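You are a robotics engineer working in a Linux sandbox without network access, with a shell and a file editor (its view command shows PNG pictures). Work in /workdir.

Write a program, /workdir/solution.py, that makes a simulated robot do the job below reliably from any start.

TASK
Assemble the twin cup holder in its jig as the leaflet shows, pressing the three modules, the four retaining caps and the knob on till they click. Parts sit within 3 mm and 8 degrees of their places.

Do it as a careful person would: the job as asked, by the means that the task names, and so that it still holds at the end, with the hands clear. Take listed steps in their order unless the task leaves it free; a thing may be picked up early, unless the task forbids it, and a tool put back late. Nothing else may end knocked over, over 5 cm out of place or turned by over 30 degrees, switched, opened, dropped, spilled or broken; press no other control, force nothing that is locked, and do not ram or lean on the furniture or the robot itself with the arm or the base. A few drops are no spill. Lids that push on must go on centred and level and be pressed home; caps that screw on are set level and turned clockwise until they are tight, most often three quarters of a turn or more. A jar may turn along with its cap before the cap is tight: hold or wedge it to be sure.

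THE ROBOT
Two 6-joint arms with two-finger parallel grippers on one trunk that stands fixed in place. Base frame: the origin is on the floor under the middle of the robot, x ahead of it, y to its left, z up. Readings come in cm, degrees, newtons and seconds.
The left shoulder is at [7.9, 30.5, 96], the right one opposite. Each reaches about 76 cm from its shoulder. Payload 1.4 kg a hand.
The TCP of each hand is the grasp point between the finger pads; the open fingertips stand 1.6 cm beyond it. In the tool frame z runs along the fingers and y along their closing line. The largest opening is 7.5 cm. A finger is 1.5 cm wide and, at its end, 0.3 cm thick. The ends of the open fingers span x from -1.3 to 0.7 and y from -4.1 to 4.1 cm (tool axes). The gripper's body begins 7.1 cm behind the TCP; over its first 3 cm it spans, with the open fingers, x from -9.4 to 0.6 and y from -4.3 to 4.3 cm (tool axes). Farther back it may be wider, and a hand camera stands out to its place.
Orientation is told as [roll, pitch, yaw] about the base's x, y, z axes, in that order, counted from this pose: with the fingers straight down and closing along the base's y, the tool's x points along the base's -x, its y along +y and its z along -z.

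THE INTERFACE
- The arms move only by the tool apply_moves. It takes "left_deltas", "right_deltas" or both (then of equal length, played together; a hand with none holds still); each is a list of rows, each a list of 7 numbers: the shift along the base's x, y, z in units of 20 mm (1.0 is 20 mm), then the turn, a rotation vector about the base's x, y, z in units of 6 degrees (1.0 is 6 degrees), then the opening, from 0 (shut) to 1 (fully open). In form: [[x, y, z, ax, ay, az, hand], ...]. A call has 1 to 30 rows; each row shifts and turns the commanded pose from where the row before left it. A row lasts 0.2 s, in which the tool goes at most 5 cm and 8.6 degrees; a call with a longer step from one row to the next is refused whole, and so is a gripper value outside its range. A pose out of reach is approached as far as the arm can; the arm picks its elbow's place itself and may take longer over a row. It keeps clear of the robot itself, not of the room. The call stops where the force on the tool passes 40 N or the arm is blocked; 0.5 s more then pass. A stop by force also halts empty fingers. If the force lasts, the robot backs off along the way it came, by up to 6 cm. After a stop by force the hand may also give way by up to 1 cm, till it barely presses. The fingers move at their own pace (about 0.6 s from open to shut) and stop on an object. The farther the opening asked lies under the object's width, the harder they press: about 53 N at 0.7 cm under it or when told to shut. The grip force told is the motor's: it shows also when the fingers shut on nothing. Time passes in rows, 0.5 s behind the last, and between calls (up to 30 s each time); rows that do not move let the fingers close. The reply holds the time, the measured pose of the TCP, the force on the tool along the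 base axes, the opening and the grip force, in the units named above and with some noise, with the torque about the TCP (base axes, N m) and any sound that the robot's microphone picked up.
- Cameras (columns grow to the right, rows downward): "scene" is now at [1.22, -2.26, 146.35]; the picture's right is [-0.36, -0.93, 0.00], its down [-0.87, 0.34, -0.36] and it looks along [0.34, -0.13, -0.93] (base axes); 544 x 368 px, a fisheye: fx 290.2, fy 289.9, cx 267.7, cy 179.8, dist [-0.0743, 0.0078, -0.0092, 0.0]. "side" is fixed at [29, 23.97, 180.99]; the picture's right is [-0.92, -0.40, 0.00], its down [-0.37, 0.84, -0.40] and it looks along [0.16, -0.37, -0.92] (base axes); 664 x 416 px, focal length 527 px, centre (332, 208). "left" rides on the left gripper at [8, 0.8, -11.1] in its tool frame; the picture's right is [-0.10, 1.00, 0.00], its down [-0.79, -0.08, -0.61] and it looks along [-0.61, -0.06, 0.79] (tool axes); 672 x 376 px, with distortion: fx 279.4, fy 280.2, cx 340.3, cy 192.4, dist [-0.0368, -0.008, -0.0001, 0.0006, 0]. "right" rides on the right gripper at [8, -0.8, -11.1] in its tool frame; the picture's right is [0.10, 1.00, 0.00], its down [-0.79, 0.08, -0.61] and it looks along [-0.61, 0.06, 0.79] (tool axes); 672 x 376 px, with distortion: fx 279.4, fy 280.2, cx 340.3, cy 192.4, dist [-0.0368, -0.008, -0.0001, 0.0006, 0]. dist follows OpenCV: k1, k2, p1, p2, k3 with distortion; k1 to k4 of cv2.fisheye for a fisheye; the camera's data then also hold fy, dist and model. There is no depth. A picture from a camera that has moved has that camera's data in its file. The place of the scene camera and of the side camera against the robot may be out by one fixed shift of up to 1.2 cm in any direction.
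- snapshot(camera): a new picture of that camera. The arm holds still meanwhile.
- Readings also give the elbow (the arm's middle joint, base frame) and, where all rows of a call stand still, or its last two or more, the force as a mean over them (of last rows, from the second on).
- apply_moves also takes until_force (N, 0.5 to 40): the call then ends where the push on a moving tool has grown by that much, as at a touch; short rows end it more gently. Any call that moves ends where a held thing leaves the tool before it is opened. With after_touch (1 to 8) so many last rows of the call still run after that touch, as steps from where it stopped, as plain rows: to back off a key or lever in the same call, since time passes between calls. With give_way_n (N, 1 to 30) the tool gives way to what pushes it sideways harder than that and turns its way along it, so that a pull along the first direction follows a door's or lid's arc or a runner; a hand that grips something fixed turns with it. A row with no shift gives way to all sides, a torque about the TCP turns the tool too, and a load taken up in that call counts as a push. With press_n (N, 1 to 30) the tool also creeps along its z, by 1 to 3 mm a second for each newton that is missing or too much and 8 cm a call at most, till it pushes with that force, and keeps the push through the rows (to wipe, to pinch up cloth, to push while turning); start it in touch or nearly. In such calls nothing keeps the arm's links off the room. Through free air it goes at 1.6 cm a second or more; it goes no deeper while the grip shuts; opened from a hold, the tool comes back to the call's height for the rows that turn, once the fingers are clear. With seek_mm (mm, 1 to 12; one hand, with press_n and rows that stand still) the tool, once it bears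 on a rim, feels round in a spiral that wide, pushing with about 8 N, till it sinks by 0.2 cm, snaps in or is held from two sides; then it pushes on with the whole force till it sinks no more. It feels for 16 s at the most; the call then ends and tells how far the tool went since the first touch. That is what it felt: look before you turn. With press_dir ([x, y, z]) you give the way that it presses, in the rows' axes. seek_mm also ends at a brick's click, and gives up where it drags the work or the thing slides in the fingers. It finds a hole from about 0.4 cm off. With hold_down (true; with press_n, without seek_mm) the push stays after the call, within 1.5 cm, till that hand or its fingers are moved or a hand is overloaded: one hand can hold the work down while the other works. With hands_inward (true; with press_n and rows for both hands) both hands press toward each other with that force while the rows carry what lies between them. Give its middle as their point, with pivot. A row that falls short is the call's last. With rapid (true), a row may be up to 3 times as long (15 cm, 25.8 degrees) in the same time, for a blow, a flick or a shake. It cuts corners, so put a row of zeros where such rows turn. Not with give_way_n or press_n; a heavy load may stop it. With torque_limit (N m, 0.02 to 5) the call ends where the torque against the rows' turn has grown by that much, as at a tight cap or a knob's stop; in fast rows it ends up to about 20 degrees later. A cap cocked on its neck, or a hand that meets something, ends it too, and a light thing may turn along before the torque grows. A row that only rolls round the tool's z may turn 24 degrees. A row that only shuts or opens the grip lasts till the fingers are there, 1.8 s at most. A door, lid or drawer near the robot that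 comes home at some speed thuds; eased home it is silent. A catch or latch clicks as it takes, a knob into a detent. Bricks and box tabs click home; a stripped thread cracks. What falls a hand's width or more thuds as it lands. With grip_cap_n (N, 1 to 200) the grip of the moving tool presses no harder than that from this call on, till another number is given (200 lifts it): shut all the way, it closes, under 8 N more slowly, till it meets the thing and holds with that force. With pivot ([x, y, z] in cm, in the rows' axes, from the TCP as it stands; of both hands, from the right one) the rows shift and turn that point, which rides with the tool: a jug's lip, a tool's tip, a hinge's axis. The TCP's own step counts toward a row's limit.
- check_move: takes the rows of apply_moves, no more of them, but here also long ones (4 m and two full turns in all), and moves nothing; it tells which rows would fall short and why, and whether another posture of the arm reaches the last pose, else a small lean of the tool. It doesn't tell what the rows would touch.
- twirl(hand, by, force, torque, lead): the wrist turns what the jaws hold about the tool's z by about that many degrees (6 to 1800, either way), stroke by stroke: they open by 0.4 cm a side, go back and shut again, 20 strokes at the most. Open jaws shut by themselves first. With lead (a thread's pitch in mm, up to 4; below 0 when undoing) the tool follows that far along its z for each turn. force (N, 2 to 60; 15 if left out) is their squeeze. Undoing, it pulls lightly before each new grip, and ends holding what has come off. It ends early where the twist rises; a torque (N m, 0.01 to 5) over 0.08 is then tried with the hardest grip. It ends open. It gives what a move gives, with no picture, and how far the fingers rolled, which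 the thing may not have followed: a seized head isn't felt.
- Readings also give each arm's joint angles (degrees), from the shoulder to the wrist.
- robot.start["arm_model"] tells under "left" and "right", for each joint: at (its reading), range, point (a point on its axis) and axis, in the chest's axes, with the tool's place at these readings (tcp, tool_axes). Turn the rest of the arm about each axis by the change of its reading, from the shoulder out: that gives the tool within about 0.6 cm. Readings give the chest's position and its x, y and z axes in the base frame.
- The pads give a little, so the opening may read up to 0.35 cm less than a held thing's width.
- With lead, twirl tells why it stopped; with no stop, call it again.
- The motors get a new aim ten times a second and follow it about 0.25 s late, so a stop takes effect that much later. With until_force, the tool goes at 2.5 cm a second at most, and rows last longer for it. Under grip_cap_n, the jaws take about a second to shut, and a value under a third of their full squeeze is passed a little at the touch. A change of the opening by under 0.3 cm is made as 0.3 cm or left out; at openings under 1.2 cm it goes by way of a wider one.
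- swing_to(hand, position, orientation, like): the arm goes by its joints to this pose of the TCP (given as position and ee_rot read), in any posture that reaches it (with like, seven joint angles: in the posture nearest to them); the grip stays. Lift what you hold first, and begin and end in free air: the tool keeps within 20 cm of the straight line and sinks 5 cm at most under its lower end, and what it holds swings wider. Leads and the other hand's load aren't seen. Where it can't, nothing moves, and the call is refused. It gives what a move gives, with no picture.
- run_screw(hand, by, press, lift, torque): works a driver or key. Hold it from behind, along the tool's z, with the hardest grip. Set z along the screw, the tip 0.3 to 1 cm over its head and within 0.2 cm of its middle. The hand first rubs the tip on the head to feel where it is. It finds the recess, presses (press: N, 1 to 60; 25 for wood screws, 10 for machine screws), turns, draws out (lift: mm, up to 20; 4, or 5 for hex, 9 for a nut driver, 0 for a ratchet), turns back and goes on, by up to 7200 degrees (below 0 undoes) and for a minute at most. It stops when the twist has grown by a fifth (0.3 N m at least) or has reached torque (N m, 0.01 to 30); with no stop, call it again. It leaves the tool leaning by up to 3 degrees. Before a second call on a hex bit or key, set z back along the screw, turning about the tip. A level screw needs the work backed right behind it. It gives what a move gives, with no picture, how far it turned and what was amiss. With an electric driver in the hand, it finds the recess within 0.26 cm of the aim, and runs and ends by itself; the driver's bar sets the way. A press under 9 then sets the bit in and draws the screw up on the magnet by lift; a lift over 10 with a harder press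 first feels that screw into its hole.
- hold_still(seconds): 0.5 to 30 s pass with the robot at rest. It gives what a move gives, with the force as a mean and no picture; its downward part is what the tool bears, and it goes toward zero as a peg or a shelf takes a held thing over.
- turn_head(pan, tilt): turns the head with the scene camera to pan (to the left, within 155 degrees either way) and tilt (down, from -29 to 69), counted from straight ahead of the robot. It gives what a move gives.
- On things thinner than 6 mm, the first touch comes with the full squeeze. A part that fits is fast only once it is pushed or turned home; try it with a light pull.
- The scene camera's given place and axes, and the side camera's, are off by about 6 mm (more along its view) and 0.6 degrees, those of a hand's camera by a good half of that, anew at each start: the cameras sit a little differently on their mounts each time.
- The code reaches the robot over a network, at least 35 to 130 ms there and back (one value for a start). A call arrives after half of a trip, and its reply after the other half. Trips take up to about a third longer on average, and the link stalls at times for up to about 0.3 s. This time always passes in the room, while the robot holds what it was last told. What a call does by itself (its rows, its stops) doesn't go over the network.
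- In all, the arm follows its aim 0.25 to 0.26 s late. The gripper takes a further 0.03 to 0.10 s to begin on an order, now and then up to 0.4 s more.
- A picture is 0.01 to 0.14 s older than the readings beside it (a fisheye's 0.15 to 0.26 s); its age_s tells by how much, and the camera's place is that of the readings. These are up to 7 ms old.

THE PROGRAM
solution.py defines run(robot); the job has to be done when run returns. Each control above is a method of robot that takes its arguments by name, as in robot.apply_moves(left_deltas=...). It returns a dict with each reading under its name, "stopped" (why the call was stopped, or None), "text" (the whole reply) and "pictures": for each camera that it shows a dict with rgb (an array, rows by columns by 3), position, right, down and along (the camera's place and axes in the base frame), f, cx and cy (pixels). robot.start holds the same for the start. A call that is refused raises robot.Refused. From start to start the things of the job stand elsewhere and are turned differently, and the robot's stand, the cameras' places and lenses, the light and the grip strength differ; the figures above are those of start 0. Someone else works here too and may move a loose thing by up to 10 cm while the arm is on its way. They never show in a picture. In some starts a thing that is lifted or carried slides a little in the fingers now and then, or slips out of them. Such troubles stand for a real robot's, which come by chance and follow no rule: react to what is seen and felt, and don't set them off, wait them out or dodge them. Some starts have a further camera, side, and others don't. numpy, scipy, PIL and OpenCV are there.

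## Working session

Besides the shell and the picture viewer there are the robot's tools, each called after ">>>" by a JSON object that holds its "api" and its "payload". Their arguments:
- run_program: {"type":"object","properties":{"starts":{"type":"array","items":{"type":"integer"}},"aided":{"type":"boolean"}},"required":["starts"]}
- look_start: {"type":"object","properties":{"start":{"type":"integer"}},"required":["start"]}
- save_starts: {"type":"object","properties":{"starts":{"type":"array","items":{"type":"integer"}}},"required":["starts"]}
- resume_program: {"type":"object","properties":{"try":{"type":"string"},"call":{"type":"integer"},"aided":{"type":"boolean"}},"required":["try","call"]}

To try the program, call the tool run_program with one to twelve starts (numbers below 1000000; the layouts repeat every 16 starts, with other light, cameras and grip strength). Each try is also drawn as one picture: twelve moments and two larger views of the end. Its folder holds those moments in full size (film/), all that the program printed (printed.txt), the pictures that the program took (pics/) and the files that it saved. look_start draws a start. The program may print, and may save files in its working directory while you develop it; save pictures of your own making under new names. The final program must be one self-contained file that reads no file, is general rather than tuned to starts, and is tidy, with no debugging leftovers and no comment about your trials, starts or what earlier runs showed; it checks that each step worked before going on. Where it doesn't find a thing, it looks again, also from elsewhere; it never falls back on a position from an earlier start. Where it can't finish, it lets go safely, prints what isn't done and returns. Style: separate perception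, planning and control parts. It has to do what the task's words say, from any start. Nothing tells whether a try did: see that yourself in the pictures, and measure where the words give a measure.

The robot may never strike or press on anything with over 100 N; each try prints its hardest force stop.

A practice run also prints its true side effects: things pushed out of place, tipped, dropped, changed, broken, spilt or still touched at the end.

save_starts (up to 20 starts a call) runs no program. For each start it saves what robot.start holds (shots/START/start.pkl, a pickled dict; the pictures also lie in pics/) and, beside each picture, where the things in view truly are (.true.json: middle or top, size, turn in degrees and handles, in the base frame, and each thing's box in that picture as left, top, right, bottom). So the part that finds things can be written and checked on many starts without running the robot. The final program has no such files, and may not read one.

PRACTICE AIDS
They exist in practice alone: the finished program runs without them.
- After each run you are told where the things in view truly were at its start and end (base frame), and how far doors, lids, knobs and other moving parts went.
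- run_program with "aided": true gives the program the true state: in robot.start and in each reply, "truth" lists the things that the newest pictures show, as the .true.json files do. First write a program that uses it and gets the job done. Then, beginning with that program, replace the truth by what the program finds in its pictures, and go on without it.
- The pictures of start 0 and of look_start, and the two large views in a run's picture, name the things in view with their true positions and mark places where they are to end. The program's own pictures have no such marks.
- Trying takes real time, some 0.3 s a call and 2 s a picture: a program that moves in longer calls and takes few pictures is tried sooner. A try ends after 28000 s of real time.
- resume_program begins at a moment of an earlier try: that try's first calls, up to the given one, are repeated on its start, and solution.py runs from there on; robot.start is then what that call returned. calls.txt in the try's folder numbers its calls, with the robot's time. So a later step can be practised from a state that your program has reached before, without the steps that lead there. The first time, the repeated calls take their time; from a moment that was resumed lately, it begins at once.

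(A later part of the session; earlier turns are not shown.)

```bash
cd /workdir/dev; cat src/63_drags.py src/64_paths.py src/66_views.py src/70_arm.py
```

```text
# ======================================================================================
# Planning: drawing in a part that lies too far out to be gripped
# ======================================================================================

DRAG_COST = 30.0
FLANK_SLOPE = 0.2


def plan_drag(space, part):
    """The best move that draws a part nearer. The hand lies on its side, which is how it reaches farthest."""
    kind = part.kind
    skin = carry(part.pose, kind.shape.skin)
    top = skin[skin[:, 2] > skin[:, 2].max() - 0.1]
    leans, rolls, beyond, openings = (grid.ravel() for grid in np.meshgrid(
        np.arange(50, 76, 2.5), (-90, 90), (1.2, 0.8, 0.4, 0.0, -0.4), (0.0, 3.5, MAX_OPENING)))
    moves = []
    for hand, swerve, length in itertools.product(HANDS, np.arange(-40, 41, 10), (9.0, 6.0)):
        away = part.middle - BASE[hand]
        yaw = np.arctan2(away[1], away[0]) / DEG + swerve
        away = rot(2, yaw) @ X_AXIS
        along = (top - top.mean(0)) @ away
        edge = top.mean(0) + away * (along.min() + 1.0 if kind.flat else along.max())
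        axes = attitude(yaw, leans) @ rot(2, rolls)
        tips = TIP + np.outer(-np.sign(axes[:, 2, 1]) * (openings / 2 + 0.3), Y_AXIS) - 0.3 * X_AXIS
        tools = pose(axes, edge + np.outer(beyond, away) - np.outer(FLANK_SLOPE * np.maximum(beyond, 0), Z_AXIS)
                     - (axes @ tips[..., None])[..., 0])
        way = np.outer(np.linspace(0, length, 5), -away)
        cost = np.max([space.cost(hand, shift(*step) @ tools, openings) for step in way], 0)
        cost += 2 * (1.2 - beyond) + (leans - 50) / 10 + (9 - length) + (swerve / 30) ** 2
        cost += 15 * (space.relief.height(skin[::5] + way[:, None], Relief.NEAR).max() > TABLE_Z + 0.1)
        best = cost.argmin()
        moves.append(Move(hand, inverse(part.pose) @ tools[best], openings[best], shift(*way[-1]) @ part.pose,
                          DRAG_COST + cost[best], drag=True))
    return min(moves, key=lambda move: move.cost)


def plan_move(space, world, part):
    """The next move on a part's best way into the housing."""
    move = Router(part.kind, space, world).first_move(part.pose, world.free_places(part.kind))
    far = min(norm(part.middle[:2] - BASE[hand][:2]) for hand in HANDS) > 58
    return min(move, plan_drag(space, part), key=lambda m: m.cost) if far and move.cost > DRAG_COST else move


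# ======================================================================================
# Planning: paths
# ======================================================================================

def straight(start, end, spacing=1.0):
    """Poses along a straight way, without its start."""
    step = gap(end, start)
    count = int(max(norm(step[:3]), norm(step[3:]) / 3) / spacing) + 1
    return np.array([nudge(start, step * k / count) for k in range(1, count + 1)])


def transit(space, hand, start, end, opening, load=np.zeros((0, 3))):
    """Joint waypoints between two tool poses: up, across at the least safe height, and down.

    The load is a cloud of points in the tool frame.
    """
    calibration = space.calibrations[hand]
    cloud = np.vstack([finger_points(np.eye(4), opening), load])

    def upward(tool, height):
        return calibration.readings(np.array([tool, *straight(tool, lifted(tool, max(height - tool[2, 3], 0)), 2.0)]))

    azimuths = [calibration.readings(tool)[0] for tool in (start, end)]
    stops = [[]] + [[np.r_[azimuth, 10, 100, 70, 0, 0]] for azimuth in (np.mean(azimuths), *azimuths)]
    ways = []
    for height, via in itertools.product(min(start[2, 3], end[2, 3]) + np.arange(0, 22, 2.0), stops):
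        up, down = upward(start, height), upward(end, height)[::-1]
        corners = [up[-1], *via, down[0]]
        across = np.concatenate([np.linspace(a, b, int(np.abs(b - a).max() / 1.5) + 3)
                                 for a, b in zip(corners, corners[1:])])
        tools = calibration.rough_tools(across)
        points = np.concatenate([carry(tools, cloud), space.body_points(hand, tools, across)], -2)
        wanted = min(2.2, 0.5 + norm(np.ptp(tools[:, :3, 3], axis=0)) / 4)
        shortfall = np.maximum(wanted - space.relief.clearance(points, Relief.WIDE), 0).sum()
        ways.append((shortfall, [*up[1:], *via, *down]))
        if not shortfall:
            break
    return min(ways, key=lambda way: way[0])[1]


# ======================================================================================
# Planning: where to look and press from
# ======================================================================================

def viewpoint(space, hand, point, distance, bearing=0.0, lean=0.0):
    """The cost and the tool pose of the best view of a point, with the camera about so far from it.

    The bearing is the wanted direction of the view, counted from the line between the arm and the point.
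    """
    away = point - BASE[hand]
    bearings, leans, distances = (grid.ravel() for grid in np.meshgrid(
        np.arange(-110, 111, 10), np.arange(-20, 51, 5), distance * np.array([1, 1.2, 1.45])))
    axes = attitude(np.arctan2(away[1], away[0]) / DEG + bearings, leans)
    camera = space.calibrations[hand].camera()
    target = camera[:3, 3] + np.outer(distances, unit(camera[:3, 2] - 0.12 * camera[:3, 1]))
    tools = pose(axes, point - (axes @ target[..., None])[..., 0])
    cost = space.cost(hand, tools, lift=0.0) + ((bearings - bearing) / 25) ** 2 + ((leans - lean) / 14) ** 2
    cost += 8 * (distances / distance - 1)
    cost += NEVER * (space.relief.clearance(finger_points(tools, MAX_OPENING), Relief.WIDE) < 1.5)
    return cost.min(), tools[cost.argmin()]


def plan_poke(space, hand, point, opening):
    """The cost and the tool pose of the best way to press down on a point with the fingertips."""
    away = point - BASE[hand]
    bearings, leans = (grid.ravel() for grid in np.meshgrid(np.arange(-110, 111, 10), np.arange(0, 41, 5)))
    axes = attitude(np.arctan2(away[1], away[0]) / DEG + bearings, leans)
    tools = pose(axes, point - axes @ TIP + np.outer(0.55 * np.sin(leans * DEG), Z_AXIS))
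    cost = space.cost(hand, tools, opening) + (bearings / 60) ** 2 + ((leans - 5) / 10) ** 2
    return cost.min(), tools[cost.argmin()]


# ======================================================================================
# Control: one arm
# ======================================================================================

class Setback(Exception):
    """A step did not work out as planned."""


class Halted(Setback):
    """A move was stopped before its end."""


class Arm:
    """Moves one arm by its joints, aiming past each target by what the joint's friction holds back."""

    def __init__(self, robot, hand):
        self.robot, self.hand = robot, hand
        self.grip, self.trend = MAX_OPENING, np.zeros(6)
        self.friction = np.array([0.37, 1.6, 1.0, 0.85, 0.7, 0.75])
        self.droop, self.lessons = np.array([0.0, -0.3, 0.0, -0.12, 0.0, 0.05]), np.zeros(6)
        self.reply = self.q = self.width = self.aim = None
        self.clicks, self.random = 0, np.random.default_rng(0)
        self._read(robot.start)
        mount = fit_camera_mount(Picture(robot.start["pictures"][hand]), camera_mount(hand), self.width)
        self.calibration = Calibration(hand, mount)

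    @property
    def tool(self):
        return self.calibration.tool(self.q, self.trend)

    def _read(self, reply):
        """Takes the joint angles from a reply, refined by the finer figures of the tool's pose."""
        side, angles = SIDE[self.hand], reply[self.hand + "_joint angles"]
        q = np.array([-side * angles[0], angles[1], angles[3], angles[4], side * (angles[5] - 90), side * angles[6]])
        rotation = Rotation.from_euler("xyz", reply[self.hand + "_ee_rot"], degrees=True).as_matrix() @ FINGERS_DOWN
        points, axes, _, tool = joint_axes(self.hand, q)
        scale = np.repeat([3.0, 1.0], 3)
        slopes = np.c_[np.cross(axes, tool[:3, 3] - points) * DEG, axes] * scale
        error = gap(pose(rotation, reply[self.hand + "_position"]), tool) * scale
        q = q + np.linalg.solve(slopes @ slopes.T + np.eye(6), slopes @ error)
        if self.q is not None:
            self.trend = np.clip(self.trend + np.where(np.abs(q - self.q) > 0.1, (q - self.q) / 0.2, 0), -1, 1)
        self.reply, self.q, self.width = reply, q, reply[self.hand + "_width"]

    def take_over(self):
        """Sets the robot's commanded pose to where the arm is, so that it is known from here on."""
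        self.aim = self.q + self.droop
        tool = forward(self.hand, self.aim)
        angles = Rotation.from_matrix(tool[:3, :3] @ FINGERS_DOWN).as_euler("xyz", degrees=True)
        self._read(self.robot.swing_to(hand=self.hand, position=tool[:3, 3].tolist(), orientation=angles.tolist(),
                                       like=list(self.reply[self.hand + "_joint angles"])))

    def send(self, aims, **options):
        """Commands the joint aims, one a row."""
        rows = []
        for aim in aims:
            step = gap(forward(self.hand, aim), forward(self.hand, self.aim))
            count = int(max(norm(step[:3]) / 4.9, norm(step[3:]) / 8.5)) + 1
            rows += [[*(step / count / np.repeat([2, 6], 3)).tolist(), self.grip / MAX_OPENING]] * count
            self.aim = aim
        for first in range(0, len(rows), 30):
            self._read(self.robot.apply_moves(**{self.hand + "_deltas": rows[first:first + 30]}, **options))
            self.clicks += "click" in self.reply["text"]
            for line in self.reply["text"].split("\n")[21:]: log('  TEXT', line)  #dbg
            if self.reply["stopped"]:
                reason = self.reply["stopped"]
                self.take_over()
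                raise Halted(reason)

    def aims_for(self, targets):
        """The aims that draw the joints through the targets; a joint at rest is left in balance."""
        here, aims = self.q, []
        drag = np.zeros(6)
        for target in targets:
            moving = np.abs(target - here) > 0.02
            drag = np.where(moving, np.sign(target - here), drag)
            here = np.where(moving, target, here)
            aims.append(here + self.droop + drag * self.friction)
        return aims

    def follow(self, targets, rest=1, free=False):
        """Runs through the joint targets, one a row, and rests for some rows. In free air it learns the friction."""
        start, aims = self.q, self.aims_for(targets)
        self.send(aims + aims[-1:] * rest)
        if free and rest:
            lead = self.aim - targets[-1] - self.droop
            path = np.array([start, *targets])
            run = np.sign(lead) * (targets[-1] - path)
            clear = (run.max(0) > 1.0) & (run.min(0) > -0.02) & (np.abs(lead) > 0.1)
            rate = clear * np.maximum(1 / (4 + self.lessons), 0.06)
            short = np.clip(targets[-1] - self.q, -0.6, 0.6)
            self.friction, self.droop = self.friction + rate * short * np.sign(lead), self.droop + rate * short
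            self.lessons += clear

    def glide(self, waypoints, rest=1, pace=1.0, free=False):
        """Moves smoothly through the joint waypoints."""
        path = np.array([self.q, *waypoints])
        tools = forward(self.hand, path)
        steps = gap(tools[1:], tools[:-1])
        rows = np.max([norm(steps[:, :3], axis=1) / 4, norm(steps[:, 3:], axis=1) / 7,
                       np.abs(np.diff(path, axis=0)).max(1) / 7], axis=0) / pace
        marks = np.r_[0, np.cumsum(rows + 1e-6)]
        count = int(marks[-1] + min(2.0, 2 * marks[-1])) + 1
        speed = np.minimum(np.minimum(np.arange(1, count + 1), np.arange(count, 0, -1)), 3)
        places = np.cumsum(speed) / speed.sum() * marks[-1]
        self.follow(np.stack([np.interp(places, marks, joint) for joint in path.T], 1), rest, free)

    def readings_for(self, tools):
        """The joint readings along a way of tool poses, with the play that the way takes up."""
        rough = self.calibration.readings(tools, self.trend)
        trend = np.clip(self.trend + (rough - self.calibration.readings(self.tool, self.trend)) / 0.2, -1, 1)
        return self.calibration.readings(tools, trend)

    def slide(self, tool, pace=0.3, free=False):
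        """Moves the tool straight to a pose."""
        self.glide(self.readings_for(straight(self.tool, tool)), 1, pace, free)

    def wrist_step(self, point, offset, yaw=0.0):
        """The step of shoulder and wrist that shifts a point on the tool and turns it about the vertical."""
        points, axes, _, tool = joint_axes(self.hand, self.q + self.calibration.values[9:15])
        slopes = np.c_[np.cross(axes, carry(tool, point) - points) * DEG, axes[:, 2]]
        step = np.zeros(6)
        step[[1, 3, 4, 5]] = np.linalg.solve(slopes[[1, 3, 4, 5]].T, np.r_[offset, yaw])
        return step

    def trim(self, held, goal, tolerance=0.1, tries=8):
        """Brings a frame that rides on the tool to a pose, with the joints that move most finely."""
        extra = np.zeros(6)
        for _ in range(tries):
            error = gap(goal, self.tool @ held)
            if norm(error[:3]) > 1.0 or norm(error[3:5]) > 1.8:
                self.slide(goal @ inverse(held), 0.15)
                continue
            if np.abs(error[:3] * (1, 1, 0.4)).max() < tolerance and abs(error[5]) < 0.7:
                return True
            step = self.wrist_step(held[:3, 3], error[:3], error[5])
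            step *= np.abs(step) > np.array([0, 1.6, 0, 1.2, 1.6, 0]) * tolerance + (0, 0, 0, 0, 0, 0.4)
            start = self.q
            self.send([self.aims_for([start + step])[0] + extra * (extra * step > 0)] * 2)
            log('    trim', step[[1, 3, 4, 5]], self.q - start)  #dbg
            stuck = (step != 0) & (np.abs(self.q - start) < 0.05)
            extra = np.where(stuck, extra * (extra * step > 0) + 0.15 * np.sign(step), 0)
        return False

    def arc(self, tool, point, height):
        """The pose that a tool pose becomes when the shoulder alone raises a point on it by a height."""
        points, axes, _, _ = joint_axes(self.hand, self.calibration.readings(tool) + self.calibration.values[9:15])
        centre = points[1] + self.calibration.values[:3]
        angle = height / np.cross(axes[1], carry(tool, point) - centre)[2] / DEG
        return shift(*centre) @ pose(turn(axes[1] * angle)) @ shift(*-centre) @ tool

    def lower(self, point, depth, force=0.0):
        """Lowers a point on the tool with the shoulder alone, while friction holds the other joints."""
        step = self.wrist_step(point, -depth * Z_AXIS) * np.eye(6)[1]
        shares = np.linspace(0, 1, int(abs(depth) / 0.3) + 3)[1:]
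        self.push([self.q + step * share for share in shares], np.outer(shares ** 3, -force * Z_AXIS), point)

    def push(self, targets, forces, point, rest=1):
        """Runs through the joint targets while a point on the tool puts the forces (N) on what it touches."""
        aims = [aim + torques_for(self.hand, q, force, carry(forward(self.hand, q), point)) / STIFFNESS
                for aim, q, force in zip(self.aims_for(targets), targets, forces)]
        self.send(aims + aims[-1:] * rest)

    def stir(self, point, radius, force, yaw=0.0):
        """Rubs a point on the tool round in a widening circle with the wrist, while it presses down."""
        angles = np.arange(1, 17) * 45.0 + self.random.uniform(0, 360)
        sizes = np.interp(np.arange(16), (0, 10, 14, 15), (0.4, 1, 1, 0))
        steps = [self.wrist_step(point, rot(2, angle) @ X_AXIS * radius * size, yaw * size * np.sin(0.6 * angle * DEG))
                 for angle, size in zip(angles, sizes)]
        targets = self.q + np.array(steps) * (0, 0, 0, 1, 1, 1) + np.outer(np.arange(1, 17), np.eye(6)[1]) * 0.025
        self.push(targets, [-force * Z_AXIS] * len(targets), point)

    def press(self, point, forces):
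        """Presses down with a point on the tool, harder and harder, till something clicks; tells whether it did."""
        before, last = self.clicks, 3.0
        target = self.q + self.wrist_step(point, -0.1 * Z_AXIS) * np.eye(6)[1]
        for force in forces:
            self.push([target] * 3, np.outer(np.linspace(last, force, 4)[1:], -Z_AXIS), point)
            last = force
            log(' press', force, carry(self.tool, point)[2] - HOUSING_TOP, self.reply[self.hand + '_wrist_force'], self.clicks - before)  #dbg
            if self.clicks > before:
                break
        self.push([target] * 3, np.outer((0.6, 0.3, 0.0), -last * Z_AXIS), point, 0)
        self.relax()
        return self.clicks > before

        self.grip = float(np.clip(opening, 0, MAX_OPENING))
        self.send([self.aim])

    def relax(self):
        """Takes all push out of the arm, without moving it."""
        self.send([self.q + self.droop])

    def look(self):
        """A picture from the hand's camera, placed by the calibration."""
        picture = Picture(self.robot.snapshot(camera=self.hand)["pictures"][self.hand])
        self.place(picture)
        picture.cover_hand(self.tool, self.width)
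        return picture

    def place(self, picture):
        picture.pose = self.tool @ self.calibration.camera()
```

```bash
cd /workdir/dev; cat src/72_hands.py src/80_fit.py
```

```text
# ======================================================================================
# Control: both arms, and looking about
# ======================================================================================

class Hands:
    """Moves the two arms over the bench, one at a time."""

    def __init__(self, arms, world):
        self.arms, self.world = arms, world

    def space(self, without=None):
        return Space(Relief(self.world, without), {hand: arm.calibration for hand, arm in self.arms.items()})

    def _go(self, arm, tool, hold=None):
        load = carry(hold.pose, hold.part.kind.shape.skin[::5]) if hold else np.zeros((0, 3))
        arm.calibration.local = np.eye(4)
        arm.glide(transit(self.space(hold and hold.part), arm.hand, arm.tool, tool, max(arm.width, arm.grip), load),
                  free=True)

    def park(self, but=None):
        for arm in self.arms.values():
            if arm is not but and norm(arm.tool[:3, 3] - PARK[arm.hand][:3, 3]) > 5:
                self._go(arm, PARK[arm.hand])

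    def travel(self, arm, tool, hold=None):
        self.park(but=arm)
        self._go(arm, tool, hold)

    def face(self, point, distance, bearing=0.0, lean=0.0, hands=HANDS):
        """Brings a hand's camera to look at a point; gives that arm, or None if none can."""
        space, options = self.space(), []
        for hand in hands:
            cost, tool = viewpoint(space, hand, point, distance, bearing, lean)
            options.append((cost + norm(self.arms[hand].tool[:3, 3] - point) / 15, hand, tool))
        cost, hand, tool = min(options, key=lambda option: option[0])
        if cost >= NEVER:
            return None
        self.arms[hand].grip = MAX_OPENING
        self.travel(self.arms[hand], tool)
        return self.arms[hand]


def find_housing(robot, arms):
    """The housing's pose. Each arm whose camera shows it gets its first calibration from that."""
    pictures = {camera: Picture(data) for camera, data in robot.start["pictures"].items()}
    for hand, arm in arms.items():
        arm.place(pictures[hand])
        pictures[hand].cover_hand(arm.tool, arm.width)
    for pan in (0, -30, 30, -15, None):
        fits = {camera: fit for camera, picture in pictures.items() if (fit := discover_housing(picture))}
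        if fits:
            break
        if pan is None:
            raise Setback("the housing is nowhere to be seen")
        robot.turn_head(pan=pan, tilt=60)
        for arm in arms.values():
            arm.glide([arm.calibration.readings(pose(attitude(pan - 20 * SIDE[arm.hand], 20), PARK[arm.hand][:3, 3]))])
        pictures = {hand: arm.look() for hand, arm in arms.items()}
        pictures["scene"] = Picture(robot.snapshot(camera="scene")["pictures"]["scene"])
    housing = agreed_housing(fits)
    for hand, arm in arms.items():
        if hand in fits and norm(fits[hand].pose[:3, 3] - housing[:3, 3]) < 8:
            arm.calibration.learn(arm.q, arm.trend, pictures[hand], fits[hand], housing)
    return housing


class Scout:
    """Looks about with the hands' cameras, to calibrate the arms and to find the parts."""

    HOUSING_VIEWS = ((30, 0, 10), (22, 60, 5), (22, 0, 35), (22, -60, 5), (26, 30, 20), (26, -30, 20), (34, 0, 25))
    SPOTS = [(x, y) for k, y in enumerate((-10, 6, 21)) for x in (-36, -21, -6, 9, 24)[::(-1) ** k]]

    def __init__(self, hands, watcher):
        self.hands, self.watcher, self.world = hands, watcher, hands.world

    def calibrate(self, hand):
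        good = 0
        for view in self.HOUSING_VIEWS:
            arm = self.hands.face(self.world.housing[:3, 3], *view, hands=[hand])
            good += bool(arm) and self.watcher.anchor(arm, arm.look(), doubt=1.0 if arm.calibration.views else 2.5)
            if good == 4:
                return
        if good < 2:
            raise Setback(f"the {hand} hand's camera can't make out the housing")

    def _photograph(self, survey, spot, distance, bearing=0.0, hands=HANDS):
        arm = self.hands.face(spot, distance, bearing, hands=hands)
        if arm:
            picture = arm.look()
            self.watcher.anchor(arm, picture)
            survey.add(picture, spot)

    def sweep(self, offset=(0, 0), bearing=0.0, first=False):
        """Pictures of the whole bench, each spot taken by the nearer hand."""
        survey = Survey(self.world)
        spots = [carry(self.world.housing, (x + offset[0], y + offset[1], TABLE_Z - HOUSING_TOP)) for x, y in self.SPOTS]
        for hand in HANDS:
            if first:
                self.calibrate(hand)
            for spot in spots:
                if hand == min(HANDS, key=lambda h: norm(spot - BASE[h])):
                    self._photograph(survey, spot, 33, bearing, [hand])
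        return survey

    def take_stock(self):
        """Calibrates the arms and finds the parts, the large ones first."""
        kinds = sorted(KINDS.values(), key=lambda kind: -kind.shape.radius)
        survey = self.sweep(first=True)
        if not all([survey.complete(kind) for kind in kinds]):
            survey.views += self.sweep((5, -4), 30).views
            for kind in kinds:
                survey.complete(kind)

    def search(self, kind, place=None):
        """Looks for a missing part: about the place where it was last, then over the whole bench."""
        survey = Survey(self.world)
        for bearing in () if place is None else (0, 60, -60):
            self._photograph(survey, np.r_[place[:2], TABLE_Z], 30, bearing)
            if survey.complete(kind, True, 0.6):
                return
        for offset, bearing in (((0, 0), -30), ((5, -4), 30)):
            survey.views += self.sweep(offset, bearing).views
            if survey.complete(kind, True):
                return
        raise Setback(f"a {kind.name} is nowhere to be seen")

    def inspect(self, part):
        """Looks at a module from several sides, till it is clear which end is its top."""
        for bearing in (0, 70, -70):
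            if part.certainty < 0.2 and (arm := self.hands.face(part.middle, 20, bearing, 20)):
                self.watcher.locate(arm, part)


# ======================================================================================
# Control: fitting a held part
# ======================================================================================

DOWN = -Z_AXIS


class Fitter:
    """Brings a held part into its place. The arm is soft, so the housing's walls can guide the part."""

    INSET = 0.25
    # For parts that go in level: how well they are aimed, and how deep they are once they have found their way.
    LEVEL = {"mat": (0.15, 0.6), "ring": (0.08, 0.3), "bezel": (0.06, 0.5), "cap": (0.06, 0.3), "knob": (0.06, 0.3)}

    def __init__(self, hold, move, watcher, space):
        self.hold, self.arm, self.kind, self.watcher, self.space = hold, hold.arm, hold.part.kind, watcher, space
        self.goal, self.release = move.goal, move.release
        self.mouth = lifted(self.goal, self.kind.entry)

    def offset(self, point=(0, 0, 0)):
        """Where a point of the part is, in the part's axes, from where it is as the part enters."""
        return carry(inverse(self.mouth) @ self.hold.now, point) - point

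    def above(self):
        """The tool's pose with the part clear over its place."""
        return lifted(self.mouth, 0.9) @ inverse(self.hold.pose)

    def _hover(self, landing, point, height, tolerance):
        """Brings the part to where the shoulder alone will lower it to a pose."""
        held = self.hold.pose @ shift(*point)
        start = self.arm.arc(landing @ inverse(self.hold.pose), held[:3, 3], height) @ held
        return self.arm.trim(held, start, tolerance)

    def _touch(self, point, depth, force=1.0):
        """Lowers the part till a point of it is so deep, or till it rests on something."""
        on_tool = carry(self.hold.pose, point)
        self.arm.lower(on_tool, self.offset(point)[2] + depth, force)
        if self.offset(point)[2] > 0.05 - depth / 2:
            self.arm.lower(on_tool, self.offset(point)[2] + depth, force + 1.2)

    def _sink(self, force):
        """Pushes the part straight down to where it is let go."""
        arm, now = self.arm, self.hold.now
        end = lifted(self.goal, self.release - 0.1)
        tools = straight(now, end, 0.45) @ inverse(self.hold.pose)
        arm.push(arm.readings_for(tools), [force * DOWN] * len(tools), self.hold.pose[:3, 3])

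    def _corners(self):
        """The corners that may go first, those best that the arm reaches with ease and the camera sees."""
        def drawback(signs):
            tool = self.mouth @ self.kind.tilted(signs) @ inverse(self.hold.pose)
            return self.space.posture_cost(self.arm.hand, tool)[0] - self.mouth[:3, :2] @ signs @ tool[:3, 0]
        ranked = sorted(self.kind.corners, key=drawback)
        return [np.array(signs) for signs in ranked[:2] if drawback(signs) < drawback(ranked[0]) + 8]

    def _corner_first(self, signs):
        """Dips one corner of the tilted part into the pocket, slides it against the walls and rights it."""
        arm, way, corner = self.arm, np.r_[signs, 0.0], self.kind.corner(signs)

        def at(height, share, inset=0.0):
            return self.mouth @ shift(*(height * Z_AXIS - inset * way)) @ self.kind.tilted(signs, share)

        self._hover(at(-0.1, 1, self.INSET), corner, 0.55, 0.12)
        log(' hover', signs, self.offset(corner) * (*signs, 1))  #dbg
        self._touch(corner, 0.15)
        inside = -self.offset(corner)[:2] * signs
        log(' touch', self.offset(corner) * (*signs, 1))  #dbg
        if inside.min() < 0.03 or inside.max() > 0.55:
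            return False
        point, push = carry(self.hold.pose, corner), self.mouth[:3, :3] @ unit(way)
        step = arm.wrist_step(point, self.mouth[:3, :2] @ (signs * (inside + 0.03)) + 0.1 * DOWN) * (0, 1, 0, 1, 1, 0)
        step[1] = max(step[1], 0.05)
        arm.push([arm.q + step] * 4, np.outer((1.5, 1.5, 2, 3), DOWN) + np.outer((1, 2, 2.3, 2.3), push), point, 0)
        depth = self.offset(corner)[2]
        log(' bias', self.offset(corner) * (*signs, 1))  #dbg
        if (self.offset(corner)[:2] * signs).max() > 0.7:
            return False
        poses = [at(depth - lower, share) for lower, share in zip((0.03, 0.08, 0.15, 0.25, 0.4), (0.8, 0.6, 0.4, 0.2, 0))]
        arm.push(arm.readings_for(np.array(poses) @ inverse(self.hold.pose)),
                 3 * DOWN + np.outer((2.3, 2.3, 2, 1.5, 0.5), push), point, 0)
        log(' right', self.offset())  #dbg
        self._sink(3.0)
        log(' sunk', self.offset())  #dbg
        return self.offset()[2] < -0.6

    def _level(self):
        """Lowers the level part, and stirs it if it comes to rest too high."""
        origin, (tolerance, deep) = np.zeros(3), self.LEVEL[self.kind.name]
        self._hover(self.mouth, origin, 0.35, tolerance)
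        log(' hover', self.offset())  #dbg
        self._touch(origin, deep + 0.1)
        log(' touch', self.offset())  #dbg
        for radius in (0.15, 0.25):
            if self.offset()[2] > -deep:
                self.arm.stir(self.hold.pose[:3, 3], radius, 1.5, 0.5 * (self.kind.shape.radius > 6))
                log(' stir', self.offset())  #dbg
        if self.offset()[2] > -deep:
            return False
        if self.offset()[2] > 0.2 + self.release - self.kind.entry:
            self._sink(2.0)
            log(' sunk', self.offset())  #dbg
        return True

    def _seen_inside(self):
        """Whether the picture shows the part within its place."""
        self.arm.relax()
        self.watcher.over_housing(self.hold)
        offset = self.offset()
        log(' seen', offset)  #dbg
        return norm(offset[:2]) < 0.35 and offset[2] < -min(0.5, 0.5 * self.kind.entry)

    def insert(self):
        """Tries till the part has gone in."""
        for attempt in range(5):
            self.watcher.over_housing(self.hold)
            corners = self._corners() if self.kind.corners else None
            felt = self._corner_first(corners[attempt % len(corners)]) if corners else self._level()
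            seen = self._seen_inside()
            log('ATTEMPT', self.kind.name, attempt, felt, seen)  #dbg
            if seen:
                return
            self.arm.slide(self.above(), 0.2)
        raise Setback(f"a {self.kind.name} won't go into its place")

    def regrip_high(self):
        """Takes a module that stands in its pocket higher up, if the fingers would meet the housing."""
        arm, hold = self.arm, self.hold
        top = carry(self.goal, self.kind.shape.prisms[0].vertices())[:, 2].max()
        lowest = finger_points(self.goal @ inverse(hold.pose), arm.width)[:, 2].min()
        if lowest < HOUSING_TOP + 0.15:
            arm.set_grip(hold.width + RELEASE_MARGIN)
            arm.slide(lifted(arm.tool, top - 0.35 - finger_points(arm.tool, arm.width)[:, 2].min()), 0.15)
            arm.set_grip(0)
            log(' regrip', arm.width, lowest - HOUSING_TOP)  #dbg
            hold.pose = inverse(arm.tool) @ lifted(self.goal, 0.2)
```

```bash
cd /workdir/dev; cat src/85_handle.py src/90_job.py exp_debug.py build.py o.sh dbg.py vf.py
```

```text
# ======================================================================================
# Control: handling the parts
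# ======================================================================================

CLICK_FORCES = (10, 18, 26, 33)


class Handler:
    """Brings loose parts into the housing, move by move, and checks each move."""

    def __init__(self, hands, watcher, scout):
        self.hands, self.watcher, self.scout, self.world = hands, watcher, scout, hands.world
        self.lost_at = None

    def _lose(self, part, place):
        """Forgets where a part is, so that it is searched for."""
        self.world.parts.remove(part)
        self.lost_at = place
        return Setback(f"a {part.kind.name} is not where it should be")

    def _approach(self, part):
        """Plans the part's next move and hovers over it, till the plan holds for what the hand sees there."""
        for _ in range(5):
            move = plan_move(self.hands.space(part), self.world, part)
            log('plan', part.kind.name, move.hand, 'drag' * move.drag, 'lean', round(lean_of(part.pose @ move.grasp)), round(lean_of(move.goal @ move.grasp)), 'cost', float(move.cost), 'place', move.place, move.release, 'pad', carry(move.grasp, PAD))  #dbg
            if move.cost >= NEVER:
                raise Setback(f"a {part.kind.name} lies out of reach")
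            arm, planned = self.hands.arms[move.hand], part.pose
            arm.grip = move.width + (0 if move.drag else OPENING_MARGIN)
            height = carry(planned, part.kind.shape.vertices)[:, 2].max() - TABLE_Z
            self.hands.travel(arm, lifted(planned @ move.grasp, 3.5 if move.drag else max(4.5, height + 3)))
            if not self.watcher.locate(arm, part):
                raise self._lose(part, part.middle)
            if part.kind.module and part.certainty < 0.2:
                self.scout.inspect(part)
                part.certainty = max(part.certainty, 0.2)
                continue
            change = gap(part.pose, planned)
            if move.drag:
                move.grasp = inverse(part.pose) @ shift(*change[:3]) @ planned @ move.grasp
            cost = self.hands.space(part).cost(move.hand, (part.pose @ move.grasp)[None], arm.grip)[0]
            if norm(change[:3]) < 1.5 and norm(change[3:]) < 12 and cost < NEVER:
                return arm, move
        raise Setback(f"no grasp of a {part.kind.name} holds good")

    @staticmethod
    def _descend(arm, tool, point):
        """Comes down on a pose from above, aimed by a point on the tool."""
        arm.slide(lifted(tool, 1.8))
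        arm.trim(shift(*point), lifted(tool, 1.8) @ shift(*point), 0.2)
        arm.slide(tool, 0.15)

    def _drag(self, arm, part, move):
        start = part.pose @ move.grasp
        tip = TIP - np.sign(start[2, 1]) * Y_AXIS * move.width / 2
        way = (move.goal - part.pose)[:3, 3] * (1, 1, 0)
        self._descend(arm, lifted(start, 0.3), tip)
        arm.lower(tip, 0.8, 2.0)
        log(' on', gap(arm.tool @ shift(*tip), start @ shift(*tip)))  #dbg
        tools = straight(arm.tool, shift(*way) @ lifted(start, -0.2), 0.6)
        arm.push(arm.readings_for(tools), [2.5 * DOWN + unit(way)] * len(tools), tip)
        log(' dragged', gap(arm.tool @ shift(*tip), start @ shift(*tip)), way)  #dbg
        arm.slide(lifted(arm.tool, 4.5))
        self.world.parts.remove(part)
        self.lost_at = part.middle + 0.6 * way

    def _pick(self, arm, part, move):
        tool = part.pose @ move.grasp
        self._descend(arm, tool, PAD)
        if part.kind.flat:
            arm.lower(PAD, max(arm.tool[2, 3] - tool[2, 3], 0) + 0.1, 0.7)
        log(' at', gap(tool @ shift(*PAD), arm.tool @ shift(*PAD)))  #dbg
        held = inverse(arm.tool) @ part.pose
        arm.set_grip(0)
        log(' grip', arm.width, move.width)  #dbg
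        if abs(arm.width + 0.12 - move.width) > 0.3:
            arm.set_grip(move.width + OPENING_MARGIN)
            arm.slide(lifted(arm.tool, 4.5))
            raise Setback(f"the grip missed a {part.kind.name}")
        return Hold(arm, part, pinched(held, move.grasp), arm.width)

    def _release(self, hold):
        arm = hold.arm
        arm.relax()
        hold.part.pose = hold.now
        arm.set_grip(hold.width + 0.1 + RELEASE_MARGIN)
        arm.slide(lifted(arm.tool, 4.5))

    def _set_down(self, hold, goal):
        arm, kind = hold.arm, hold.part.kind
        tool = goal @ inverse(hold.pose)
        self.hands.travel(arm, lifted(tool, 2.0), hold)
        arm.slide(tool, 0.15)
        arm.lower(hold.pose[:3, 3], hold.now[2, 3] - goal[2, 3] + 0.1, 0.5)
        log(' set', gap(hold.now, goal))  #dbg
        self._release(hold)
        hold.part.pose = settled(kind, hold.part.pose)

    def _poke(self, arm, part, goal, forces):
        """Presses a part that sits in its place down with the fingertips."""
        kind = part.kind
        body = kind.shape.prisms[0].vertices()
        top = kind.shape.skin[np.abs(kind.shape.skin[:, 2] - body[:, 2].max()) < 0.05].mean(0)
        arm.grip = 0.9 if kind.height > top[2] + 0.5 else 0.0
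        cost, tool = plan_poke(self.hands.space(part), arm.hand, carry(goal, top), arm.grip)
        if cost >= NEVER:
            raise Setback(f"a {kind.name} can't be pressed home")
        tool = lifted(tool, max(part.pose[2, 3] - goal[2, 3], 0))
        self.hands.travel(arm, lifted(tool, kind.height - top[2] + 1.5))
        self.watcher.anchor(arm, arm.look(), [(kind.shape, part.pose)], part)
        arm.trim(shift(*TIP), arm.arc(tool, TIP, kind.height - top[2] + 0.5) @ shift(*TIP), 0.1)
        arm.lower(TIP, arm.tool[2, 3] - tool[2, 3] + 0.2, 1.0)
        arm.lower(TIP, arm.tool[2, 3] - tool[2, 3] + part.pose[2, 3] - goal[2, 3] + 0.1, 3.0)
        log(' poke', carry(inverse(goal) @ arm.tool, TIP) - top)  #dbg
        clicked = arm.press(TIP, forces)
        arm.slide(lifted(arm.tool, 4.5))
        return clicked

    def _fit(self, hold, move):
        arm, part, kind = hold.arm, hold.part, hold.part.kind
        fitter = Fitter(hold, move, self.watcher, self.hands.space(part))
        self.hands.travel(arm, fitter.above(), hold)
        fitter.insert()
        if kind.module:
            fitter.regrip_high()
        home = not kind.clicks or arm.press(hold.pose[:3, 3], CLICK_FORCES)
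        self._release(hold)
        for _ in range(3):
            sighting, step = self.watcher.in_place(arm, part, move.place)
            if sighting.fit.support < 0.35:
                raise self._lose(part, part.middle)
            part.pose = nudge(move.goal, step)
            if home and step[2] < 0.2 or kind.clicks and _ == 1:  #dbg
                part.pose, part.place = move.goal if not kind.clicks else part.pose, move.place  #dbg
                return  #dbg
            home = self._poke(arm, part, move.goal, CLICK_FORCES if kind.clicks else (6,)) or home
        raise Setback(f"a {kind.name} won't go home")

    def advance(self, part):
        """Makes the next move on a part's way into the housing."""
        arm, move = self._approach(part)
        if move.drag:
            self._drag(arm, part, move)
            return
        hold, origin = self._pick(arm, part, move), part.pose
        try:
            arm.slide(lifted(arm.tool, 4), 0.4)
            self.watcher.in_hand(hold, arm.look(), 1.5)
            if move.place is None:
                self._set_down(hold, move.goal)
            else:
                self._fit(hold, move)
        except Setback:
            if hold.firm:
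                self._set_down(hold, origin)
            elif part in self.world.parts:
                self._lose(part, carry(hold.now, part.kind.shape.centre))
            raise


# ======================================================================================
# The job
# ======================================================================================

class Job:
    """Works through the leaflet."""

    SPARE_MOVES = 12

    def __init__(self, robot):
        arms = {hand: Arm(robot, hand) for hand in HANDS}
        for arm in arms.values():
            arm.take_over()
        self.world = World(find_housing(robot, arms))
        self.hands, self.watcher = Hands(arms, self.world), Watcher(self.world)
        self.scout = Scout(self.hands, self.watcher)
        self.handler = Handler(self.hands, self.watcher, self.scout)

    def fit_one(self, kind):
        """Brings one more part of a kind into the housing."""
        world, wanted = self.world, len(self.world.free_places(kind)) - 1
        for count in range(self.SPARE_MOVES):
            if world.missing(kind):
                self.scout.search(kind, self.handler.lost_at)
            try:
                self.handler.advance(min(world.loose(kind), key=lambda p: norm(p.middle - world.housing[:3, 3])))
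            except Setback as setback:
                log('SETBACK', repr(setback))  #dbg
                if count == self.SPARE_MOVES - 1:
                    raise
            if len(world.free_places(kind)) == wanted:
                return
        raise Setback(f"a {kind.name} does not get into the housing")

    def assemble(self):
        self.scout.take_stock()
        for kind in KINDS.values():
            while self.world.free_places(kind):
                self.fit_one(kind)


def run(robot):
    job = Job(robot)
    try:
        job.assemble()
    finally:
        job.hands.park()
# ---- development harness
import os,pickle,traceback,time,rec,json
START=int(os.getcwd().split('start')[-1].split('_')[0])
CFG=json.load(open('/workdir/dev/cfg.json'))
def save_state(job,robot):
    arms=job.hands.arms; keep={h:(a.robot,a.reply) for h,a in arms.items()}
    for a in arms.values(): a.robot=None; a.reply={k:v for k,v in a.reply.items() if k!='pictures'}
    S=dict(H=job.world.housing,parts=[(p.kind.name,p.pose,p.certainty,p.place) for p in job.world.parts],arms={h:({k:v for k,v in a.__dict__.items() if k!='calibration'},a.calibration.__dict__) for h,a in arms.items()})
    pickle.dump(S,open(f'state_{robot.n}.pkl','wb'))
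    for h,a in arms.items(): a.robot,a.reply=keep[h]
    log('STATE',robot.n,'cpu',time.process_time())
def load_state(robot,path):
    S=pickle.load(open(path,'rb')); job=Job.__new__(Job); arms={}
    for h,(d,c) in S['arms'].items():
        a=arms[h]=Arm.__new__(Arm); a.__dict__.update(d); a.robot=robot; a.calibration=Calibration.__new__(Calibration); a.calibration.__dict__.update(c)
    job.world=World(S['H']); job.world.parts=[Part(KINDS[n],w,c,p) for n,w,c,p in S['parts']]
    job.hands,job.watcher=Hands(arms,job.world),Watcher(job.world); job.scout=Scout(job.hands,job.watcher); job.handler=Handler(job.hands,job.watcher,job.scout)
    return job
def run(robot):
    robot=rec.Rec(robot); plan=CFG.get(str(START),CFG.get('all'))
    try:
        if CFG.get('resume'): robot.n=int(CFG['resume'].split('_')[-1][:-4]); job=load_state(robot,CFG['resume'])
        else: job=Job(robot); robot.note('H',H=job.world.housing); job.scout.take_stock(); save_state(job,robot)
        log('STOCK',[(k.name,job.world.missing(k)) for k in KINDS.values() if job.world.missing(k)])
        for name in plan or [k.name for k in KINDS.values() for _ in job.world.free_places(k)]:
            if name=='far':
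                far=lambda p:min(norm(p.middle[:2]-BASE[h][:2]) for h in HANDS)
                for n in range(3):
                    p=max(job.world.loose(),key=far); log('FAR',p.kind.name,far(p))
                    if far(p)<65: break
                    job.handler.advance(p)
                    if job.world.missing(p.kind): job.scout.search(p.kind,job.handler.lost_at)
            else: job.fit_one(KINDS[name]); log('DONE',name)
            save_state(job,robot)
        job.hands.park(); log('END')
    except Exception:
        log('CRASH',traceback.format_exc()[-900:]); print(traceback.format_exc()[-200:])
import sys,glob,re
src=''.join(open(f).read() for f in sorted(glob.glob('/workdir/dev/src/*.py')))
src=src.replace("import itertools\n","import itertools\nimport sys; sys.path.insert(0,'/workdir/dev'); from dbg import log, dump  #dbg\n",1)
open('/workdir/dev/lib.py','w').write(src)
if len(sys.argv)>1:
    if sys.argv[1]=='final': src=''.join(l for l in src.splitlines(True) if '#dbg' not in l); extra=''
    elif sys.argv[1]=='debug': extra='\n'+open('/workdir/dev/exp_debug.py').read()
    else: extra='\n'+open(f'/workdir/dev/{sys.argv[1]}.py').read()
    open('/workdir/solution.py','w').write(src.rstrip('\n')+'\n'+extra)
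#!/bin/bash
# o.sh RUN [exclude-pattern]
grep -v -E "    trim|TEXT (chest|head)|${2:-anchor}" /workdir/runs/$1/out.txt | tr -s ' ' | cut -c1-${3:-130}
import numpy as np, re
ROBOT=[None]; F=[None]
def fmt(x):
    if isinstance(x,(float,np.floating)): return f'{x:.2f}'
    if isinstance(x,np.ndarray): return '['+' '.join(f'{v:.2f}' for v in x.ravel())+']'
    return str(x)
def log(*a):
    if ROBOT[0] is None: return
    if F[0] is None: F[0]=open('out.txt','a')
    print(f'{ROBOT[0].t:.0f}',re.sub(r'(?<![\d.])(-?)0\.',r'\1.',' '.join(map(fmt,a))),file=F[0],flush=True)
N=[0]
def dump(tag,p,*bodies):
    if ROBOT[0] is None: return ''
    ROBOT[0].note('fit',what=tag,pose=p.pose,covered=np.packbits(p.covered),bodies=list(bodies)); N[0]+=1
    return f'#{N[0]-1}'
"""python vf.py RUN idx,idx,... [half] [nomarks]: crops of the fits noted in a run"""
from dv import *
def fits(run):
    out=[]; last=None
    for n,kw,r,t in rec.load('/workdir/runs/'+run):
        if n=='snapshot': last=r['pictures'][kw['camera']]
        if n=='note:fit':
            p=Picture(last,kw['pose']); p.covered=np.unpackbits(kw['covered'])[:p.covered.size].reshape(p.covered.shape); out.append((kw,p))
    return out
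def shape(n): return HOUSING if n=='H' else KINDS[n].shape
def view(kw,p,half=None,size=330,mk=True,text=''):
    B=[(shape(n),w) for n,w in kw['bodies']]; s,w=B[0]
    M=[marks(p,a,b,c,[x for x in B if x[0] is not a]) for (a,b),c in zip(B,[(255,0,255),(0,255,0),(0,255,255)]*3)] if mk else []
    return upright(p,carry(w,s.centre),half or s.radius*1.3+1,size,M,text+kw['what'],up=(0,0,1) if abs(unit(w[:3,3]-p.pose[:3,3])[2])<.97 else -p.pose[:3,1])
if __name__=='__main__':
    ims=[]
    for spec in sys.argv[1].split('+'):
        run,idx=spec.split(':'); F=fits(run)
        for i in (range(len(F)) if idx=='all' else map(int,idx.split(','))): ims.append(view(*F[i],float(sys.argv[2]) if len(sys.argv)>2 and float(sys.argv[2]) else None,int(sys.argv[4]) if len(sys.argv)>4 else 330,len(sys.argv)<4 or sys.argv[3]=='1',f'{i} '))
    save(tiles(ims,min(len(ims),4 if len(ims)<13 else 6)))
```

```bash
cd /workdir/dev; grep -n "snap" /workdir/runs/017_*/out.txt; cat rec.py; cat cfg.json; ./o.sh 017_start10 'anchor|cand' 150 | tail -80
```

```text
/workdir/runs/017_start10/out.txt:221:293   TEXT heard: snap
"""Development wrapper: records every call and reply to log.pkl."""
import pickle, time, atexit
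class Rec:
    def __init__(s, robot):
        s._r=robot; s.start=robot.start; s.Refused=robot.Refused; s.log=[('start',{},robot.start,0.0)]; s.t0=time.time()
        s.f=open('log.pkl','wb'); pickle.dump(s.log[0],s.f); s.n=0; s.t=0
        import dbg; dbg.ROBOT[0]=s
    def __getattr__(s,name):
        fn=getattr(s._r,name)
        def call(**kw):
            s.n+=1
            r=fn(**kw)
            q=dict(r); s.t=r.get('t',s.t)
            pickle.dump((name,kw,q,time.time()-s.t0),s.f); s.f.flush()
            return r
        return call
    def note(s,tag,**kw):
        pickle.dump(('note:'+tag,kw,{},time.time()-s.t0),s.f); s.f.flush()
def load(path):
    out=[]
    with open(path+'/log.pkl','rb') as f:
        while True:
            try: out.append(pickle.load(f))
            except (EOFError,pickle.UnpicklingError): return out
{"0":["dimmer","lamp","charger","bezel","cap","knob"],"6":["far","bezel","cap","cap"],"5":["far","mat","mat","ring"],"8":["far","lamp","grip finger"],"10":["charger","dimmer","bezel","knob"],"12":["far","charger","ring"]}
558 TEXT hardest press of base, trunk or arm so far: 38 N
558 TEXT stops so far: 1
564 TEXT hardest press of base, trunk or arm so far: 38 N
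564 TEXT stops so far: 1
566 TEXT hardest press of base, trunk or arm so far: 38 N
566 TEXT stops so far: 1
567 TEXT hardest press of base, trunk or arm so far: 38 N
567 TEXT stops so far: 1
569 TEXT hardest press of base, trunk or arm so far: 38 N
569 TEXT stops so far: 1
569 at [1.46 -5.63 -27.78 -5.54 29.41 41.67]
570 TEXT hardest press of base, trunk or arm so far: 38 N
570 TEXT stops so far: 1
570 grip .00 1.80
571 TEXT hardest press of base, trunk or arm so far: 38 N
571 TEXT stops so far: 1
572 TEXT hardest press of base, trunk or arm so far: 38 N
572 TEXT stops so far: 1
572 SETBACK Setback('the grip missed a dimmer')
572 plan dimmer right lean 25 55 cost 9.36 place None .00 pad [.00 -.00 1.75]
575 TEXT hardest press of base, trunk or arm so far: 38 N
575 TEXT stops so far: 1
575 locate dimmer #70 .08 .48 1.00 [.03 .02 .08 -.50 -.33 -2.59]
575 SETBACK Setback('a dimmer is not where it should be')
579 TEXT hardest press of base, trunk or arm so far: 38 N
579 TEXT stops so far: 1
579 plan dimmer right lean 25 55 cost 9.36 place None .00 pad [.00 -.00 1.75]
584 TEXT hardest press of base, trunk or arm so far: 38 N
584 TEXT stops so far: 1
584 locate dimmer #72 .09 .60 .30 [-.29 .17 .16 -.10 .23 -1.15]
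584 SETBACK Setback('a dimmer is not where it should be')
590 TEXT hardest press of base, trunk or arm so far: 38 N
590 TEXT stops so far: 1
590 plan dimmer right lean 25 55 cost 9.36 place None .00 pad [.00 -.00 1.75]
595 TEXT hardest press of base, trunk or arm so far: 38 N
595 TEXT stops so far: 1
595 locate dimmer #73 .25 .56 .30 [-.11 .20 .17 -.16 -.10 -1.41]
595 SETBACK Setback('a dimmer is not where it should be')
599 TEXT hardest press of base, trunk or arm so far: 38 N
599 TEXT stops so far: 1
599 plan dimmer right lean 25 55 cost 9.36 place None .00 pad [.00 -.00 1.75]
604 TEXT hardest press of base, trunk or arm so far: 38 N
604 TEXT stops so far: 1
604 locate dimmer #75 .33 .48 .30 [-.70 -.12 -.04 .17 -.45 -1.17]
604 SETBACK Setback('a dimmer is not where it should be')
610 TEXT hardest press of base, trunk or arm so far: 38 N
610 TEXT stops so far: 1
610 plan dimmer right lean 25 55 cost 9.36 place None .00 pad [.00 -.00 1.75]
615 TEXT hardest press of base, trunk or arm so far: 38 N
615 TEXT stops so far: 1
615 locate dimmer #76 .08 .28 .30 [-.08 .19 .12 -.29 .24 -1.32]
615 SETBACK Setback('a dimmer is not where it should be')
618 TEXT hardest press of base, trunk or arm so far: 38 N
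618 TEXT stops so far: 1
618 plan dimmer right lean 25 55 cost 9.36 place None .00 pad [.00 -.00 1.75]
624 TEXT hardest press of base, trunk or arm so far: 38 N
624 TEXT stops so far: 1
624 locate dimmer #78 .28 .52 .30 [-.41 .12 .37 .41 -.55 -.90]
624 SETBACK Setback('a dimmer is not where it should be')
630 TEXT hardest press of base, trunk or arm so far: 38 N
630 TEXT stops so far: 1
630 plan dimmer right lean 25 55 cost 9.36 place None .00 pad [.00 -.00 1.75]
635 TEXT hardest press of base, trunk or arm so far: 38 N
635 TEXT stops so far: 1
635 locate dimmer #79 .27 .44 .30 [-.10 .19 .21 -.19 -.03 -.56]
635 SETBACK Setback('a dimmer is not where it should be')
635 CRASH Traceback (most recent call last):
 File "solution.py", line 2570, in run
 else: job.fit_one(KINDS[name]); log('DONE',name)
 ~~~~~~~~~~~^^^^^^^^^^^^^
 File "solution.py", line 2515, in fit_one
 self.handler.advance(min(world.loose(kind), key=lambda p: norm(p.middle - world.housing[:3, 3])))
 ~~~~~~~~~~~~~~~~~~~~^^^^^^^^^^^^^^^^^^^^^^^^^^^^^^^^^^^^^^^^^^^^^^^^^^^^^^^^^^^^^^^^^^^^^^^^^^^^^
 File "solution.py", line 2470, in advance
 arm, move = self._approach(part)
 ~~~~~~~~~~~~~~^^^^^^
 File "solution.py", line 2362, in _approach
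 raise self._lose(part, part.middle)
<run_path>.Setback: a dimmer is not where it should be
```

```bash
cd /workdir/dev; sed -i 's/TEXT (chest|head)/TEXT (chest|head|hardest|stops so)/' o.sh; ./o.sh 017_start10 'anchor|cand' 150 | head -90
```

```text
73 STATE 56 cpu 30.72
73 STOCK []
73 plan charger right lean 10 15 cost 15.43 place None .00 pad [.00 .00 2.90]
100 locate charger #23 .83 .49 .30 [-.28 .10 -.34 .04 .26 -.20]
104 at [-.15 .08 -.08 .16 .61 -.20]
105 grip 2.28 2.40
107 held #24 .73 .75 113 [.10 .03 .06 .10 .37 .11]
113 set [-.08 .14 .00 -.17 .58 .26]
117 plan charger right lean 25 55 cost 8.65 place None .00 pad [.00 .00 2.00]
120 locate charger #25 .94 .03 .79 [-.01 .05 -.20 .41 -.06 -.63]
125 at [-.04 -.07 -.05 .02 .04 -.31]
126 grip 2.31 2.40
127 held #26 .76 .85 88 [.10 .06 .06 -.17 .40 .45]
138 set [-.02 .11 -.06 .19 .07 .17]
142 plan charger right lean 10 10 cost .34 place 0 .50 pad [.00 .00 2.00]
147 locate charger #27 .68 9.97 .82 [.04 -.34 -.44 .26 1.43 .19]
152 at [.05 .01 .10 -.04 -.27 -.08]
153 grip 1.92 2.00
154 held #28 .39 .78 59 [.27 -.00 .09 .05 3.81 -.02]
161 held #30 .28 .61 59 [.02 .01 -.00 .01 .58 .03]
165 hover [-1.00 1.00] [-.10 -.05 .26]
166 touch [-.14 -.16 -.28]
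168 bias [.13 .12 -.48]
169 right [-.05 .04 -.41]
170 sunk [-.05 .04 -.58]
171 held #32 .30 .74 47 [-.06 .01 -.04 .01 -.22 .00]
171 seen [-.01 -.01 -.43]
171 ATTEMPT charger 0 False False
173 held #34 .26 .58 59 [.05 .01 .03 .01 .11 .02]
176 hover [-1.00 -1.00] [-.12 -.56 .31]
178 touch [-.16 -.39 -.08]
179 bias [.09 .35 -.51]
181 right [-.01 -.03 -.60]
182 sunk [-.01 .05 -.74]
183 held #36 .24 .64 47 [-.12 .00 -.04 .01 -1.46 .00]
183 seen [.05 -.01 -.47]
183 ATTEMPT charger 1 True False
184 held #38 .27 .60 58 [-.00 .01 .01 .00 -.37 .01]
195 hover [-1.00 -1.00] [-.10 -.53 .39]
197 touch [-.03 -.49 .24]
198 held #40 .23 .62 58 [-.05 .00 -.01 .00 -.47 .01]
198 seen [.12 .49 .69]
198 ATTEMPT charger 2 False False
201 held #42 .29 .64 58 [.09 .01 .01 -.01 1.50 .02]
205 hover [-1.00 1.00] [-.29 -.06 .26]
208 touch [-.35 -.03 -.01]
208 held #44 .28 .67 58 [-.01 -.00 -.01 .01 .05 -.01]
208 seen [.31 .02 .30]
208 ATTEMPT charger 3 False False
211 held #46 .26 .60 58 [-.00 .00 -.01 .00 .48 .00]
215 hover [-1.00 1.00] [-.22 -.07 .27]
218 touch [-.25 -.01 .13]
219 held #48 .28 .69 59 [.02 -.00 .04 .01 -.65 .00]
219 seen [.23 .03 .42]
219 ATTEMPT charger 4 False False
232 set [-.18 -.04 .76 .13 .32 .74]
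236 SETBACK Setback("a charger won't go into its place")
236 plan charger right lean 10 10 cost .34 place 0 .50 pad [.00 .00 2.00]
237 locate charger #49 .64 9.87 1.00 [.21 -.29 -.24 .07 .80 -.26]
242 at [.11 -.04 .14 -.20 -.05 -.00]
242 grip 1.92 2.00
244 held #50 .40 .79 58 [.26 .02 .07 .08 4.38 .00]
251 held #52 .48 .90 58 [-.00 .01 .00 .00 .10 .01]
256 hover [-1.00 1.00] [-.17 -.01 .41]
257 touch [-.22 -.25 -.22]
258 bias [.05 .10 -.46]
260 right [.07 -.02 -.73]
261 sunk [.07 -.01 -.98]
262 held #54 .28 .76 42 [.02 .00 .00 -.01 .41 .01]
262 seen [.07 .00 -.95]
262 ATTEMPT charger 0 True True
266 regrip 1.92 -.59
268 press 10 -2.80 [-.1, -.5, 8.5] 0
269 press 18 -2.75 [1.0, -.6, 7.0] 0
270 press 26 -2.95 [2.2, 1.2, 14.7] 0
272 press 33 -3.24 [2.2, -1.2, 20.5] 0
277 placed #56 .66 .85 112 [-.02 -.02 .26 1.96 .10 .92]
288 poke [.03 .21 .52]
290 press 10 2.30 [.5, -.2, 12.4] 0
291 press 18 2.28 [3.3, .6, 12.8] 0
293 TEXT heard: snap
293 press 26 1.30 [1.0, 1.0, 23.7] 0
294 press 33 1.26 [3.6, .7, 23.3] 0
298 placed #59 .46 .83 122 [.02 -.00 -.23 -.85 1.40 -.25]
298 DONE charger
298 STATE 189 cpu 36.56
298 plan dimmer right lean 40 40 cost 16.51 place None .00 pad [.00 .00 1.75]
304 locate dimmer #61 .49 .20 .96 [.13 -.14 .04 -.14 .35 .53]
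304 SETBACK Setback('a dimmer is not where it should be')
313 plan dimmer right lean 40 40 cost 16.53 place None .00 pad [.00 .00 1.75]
```

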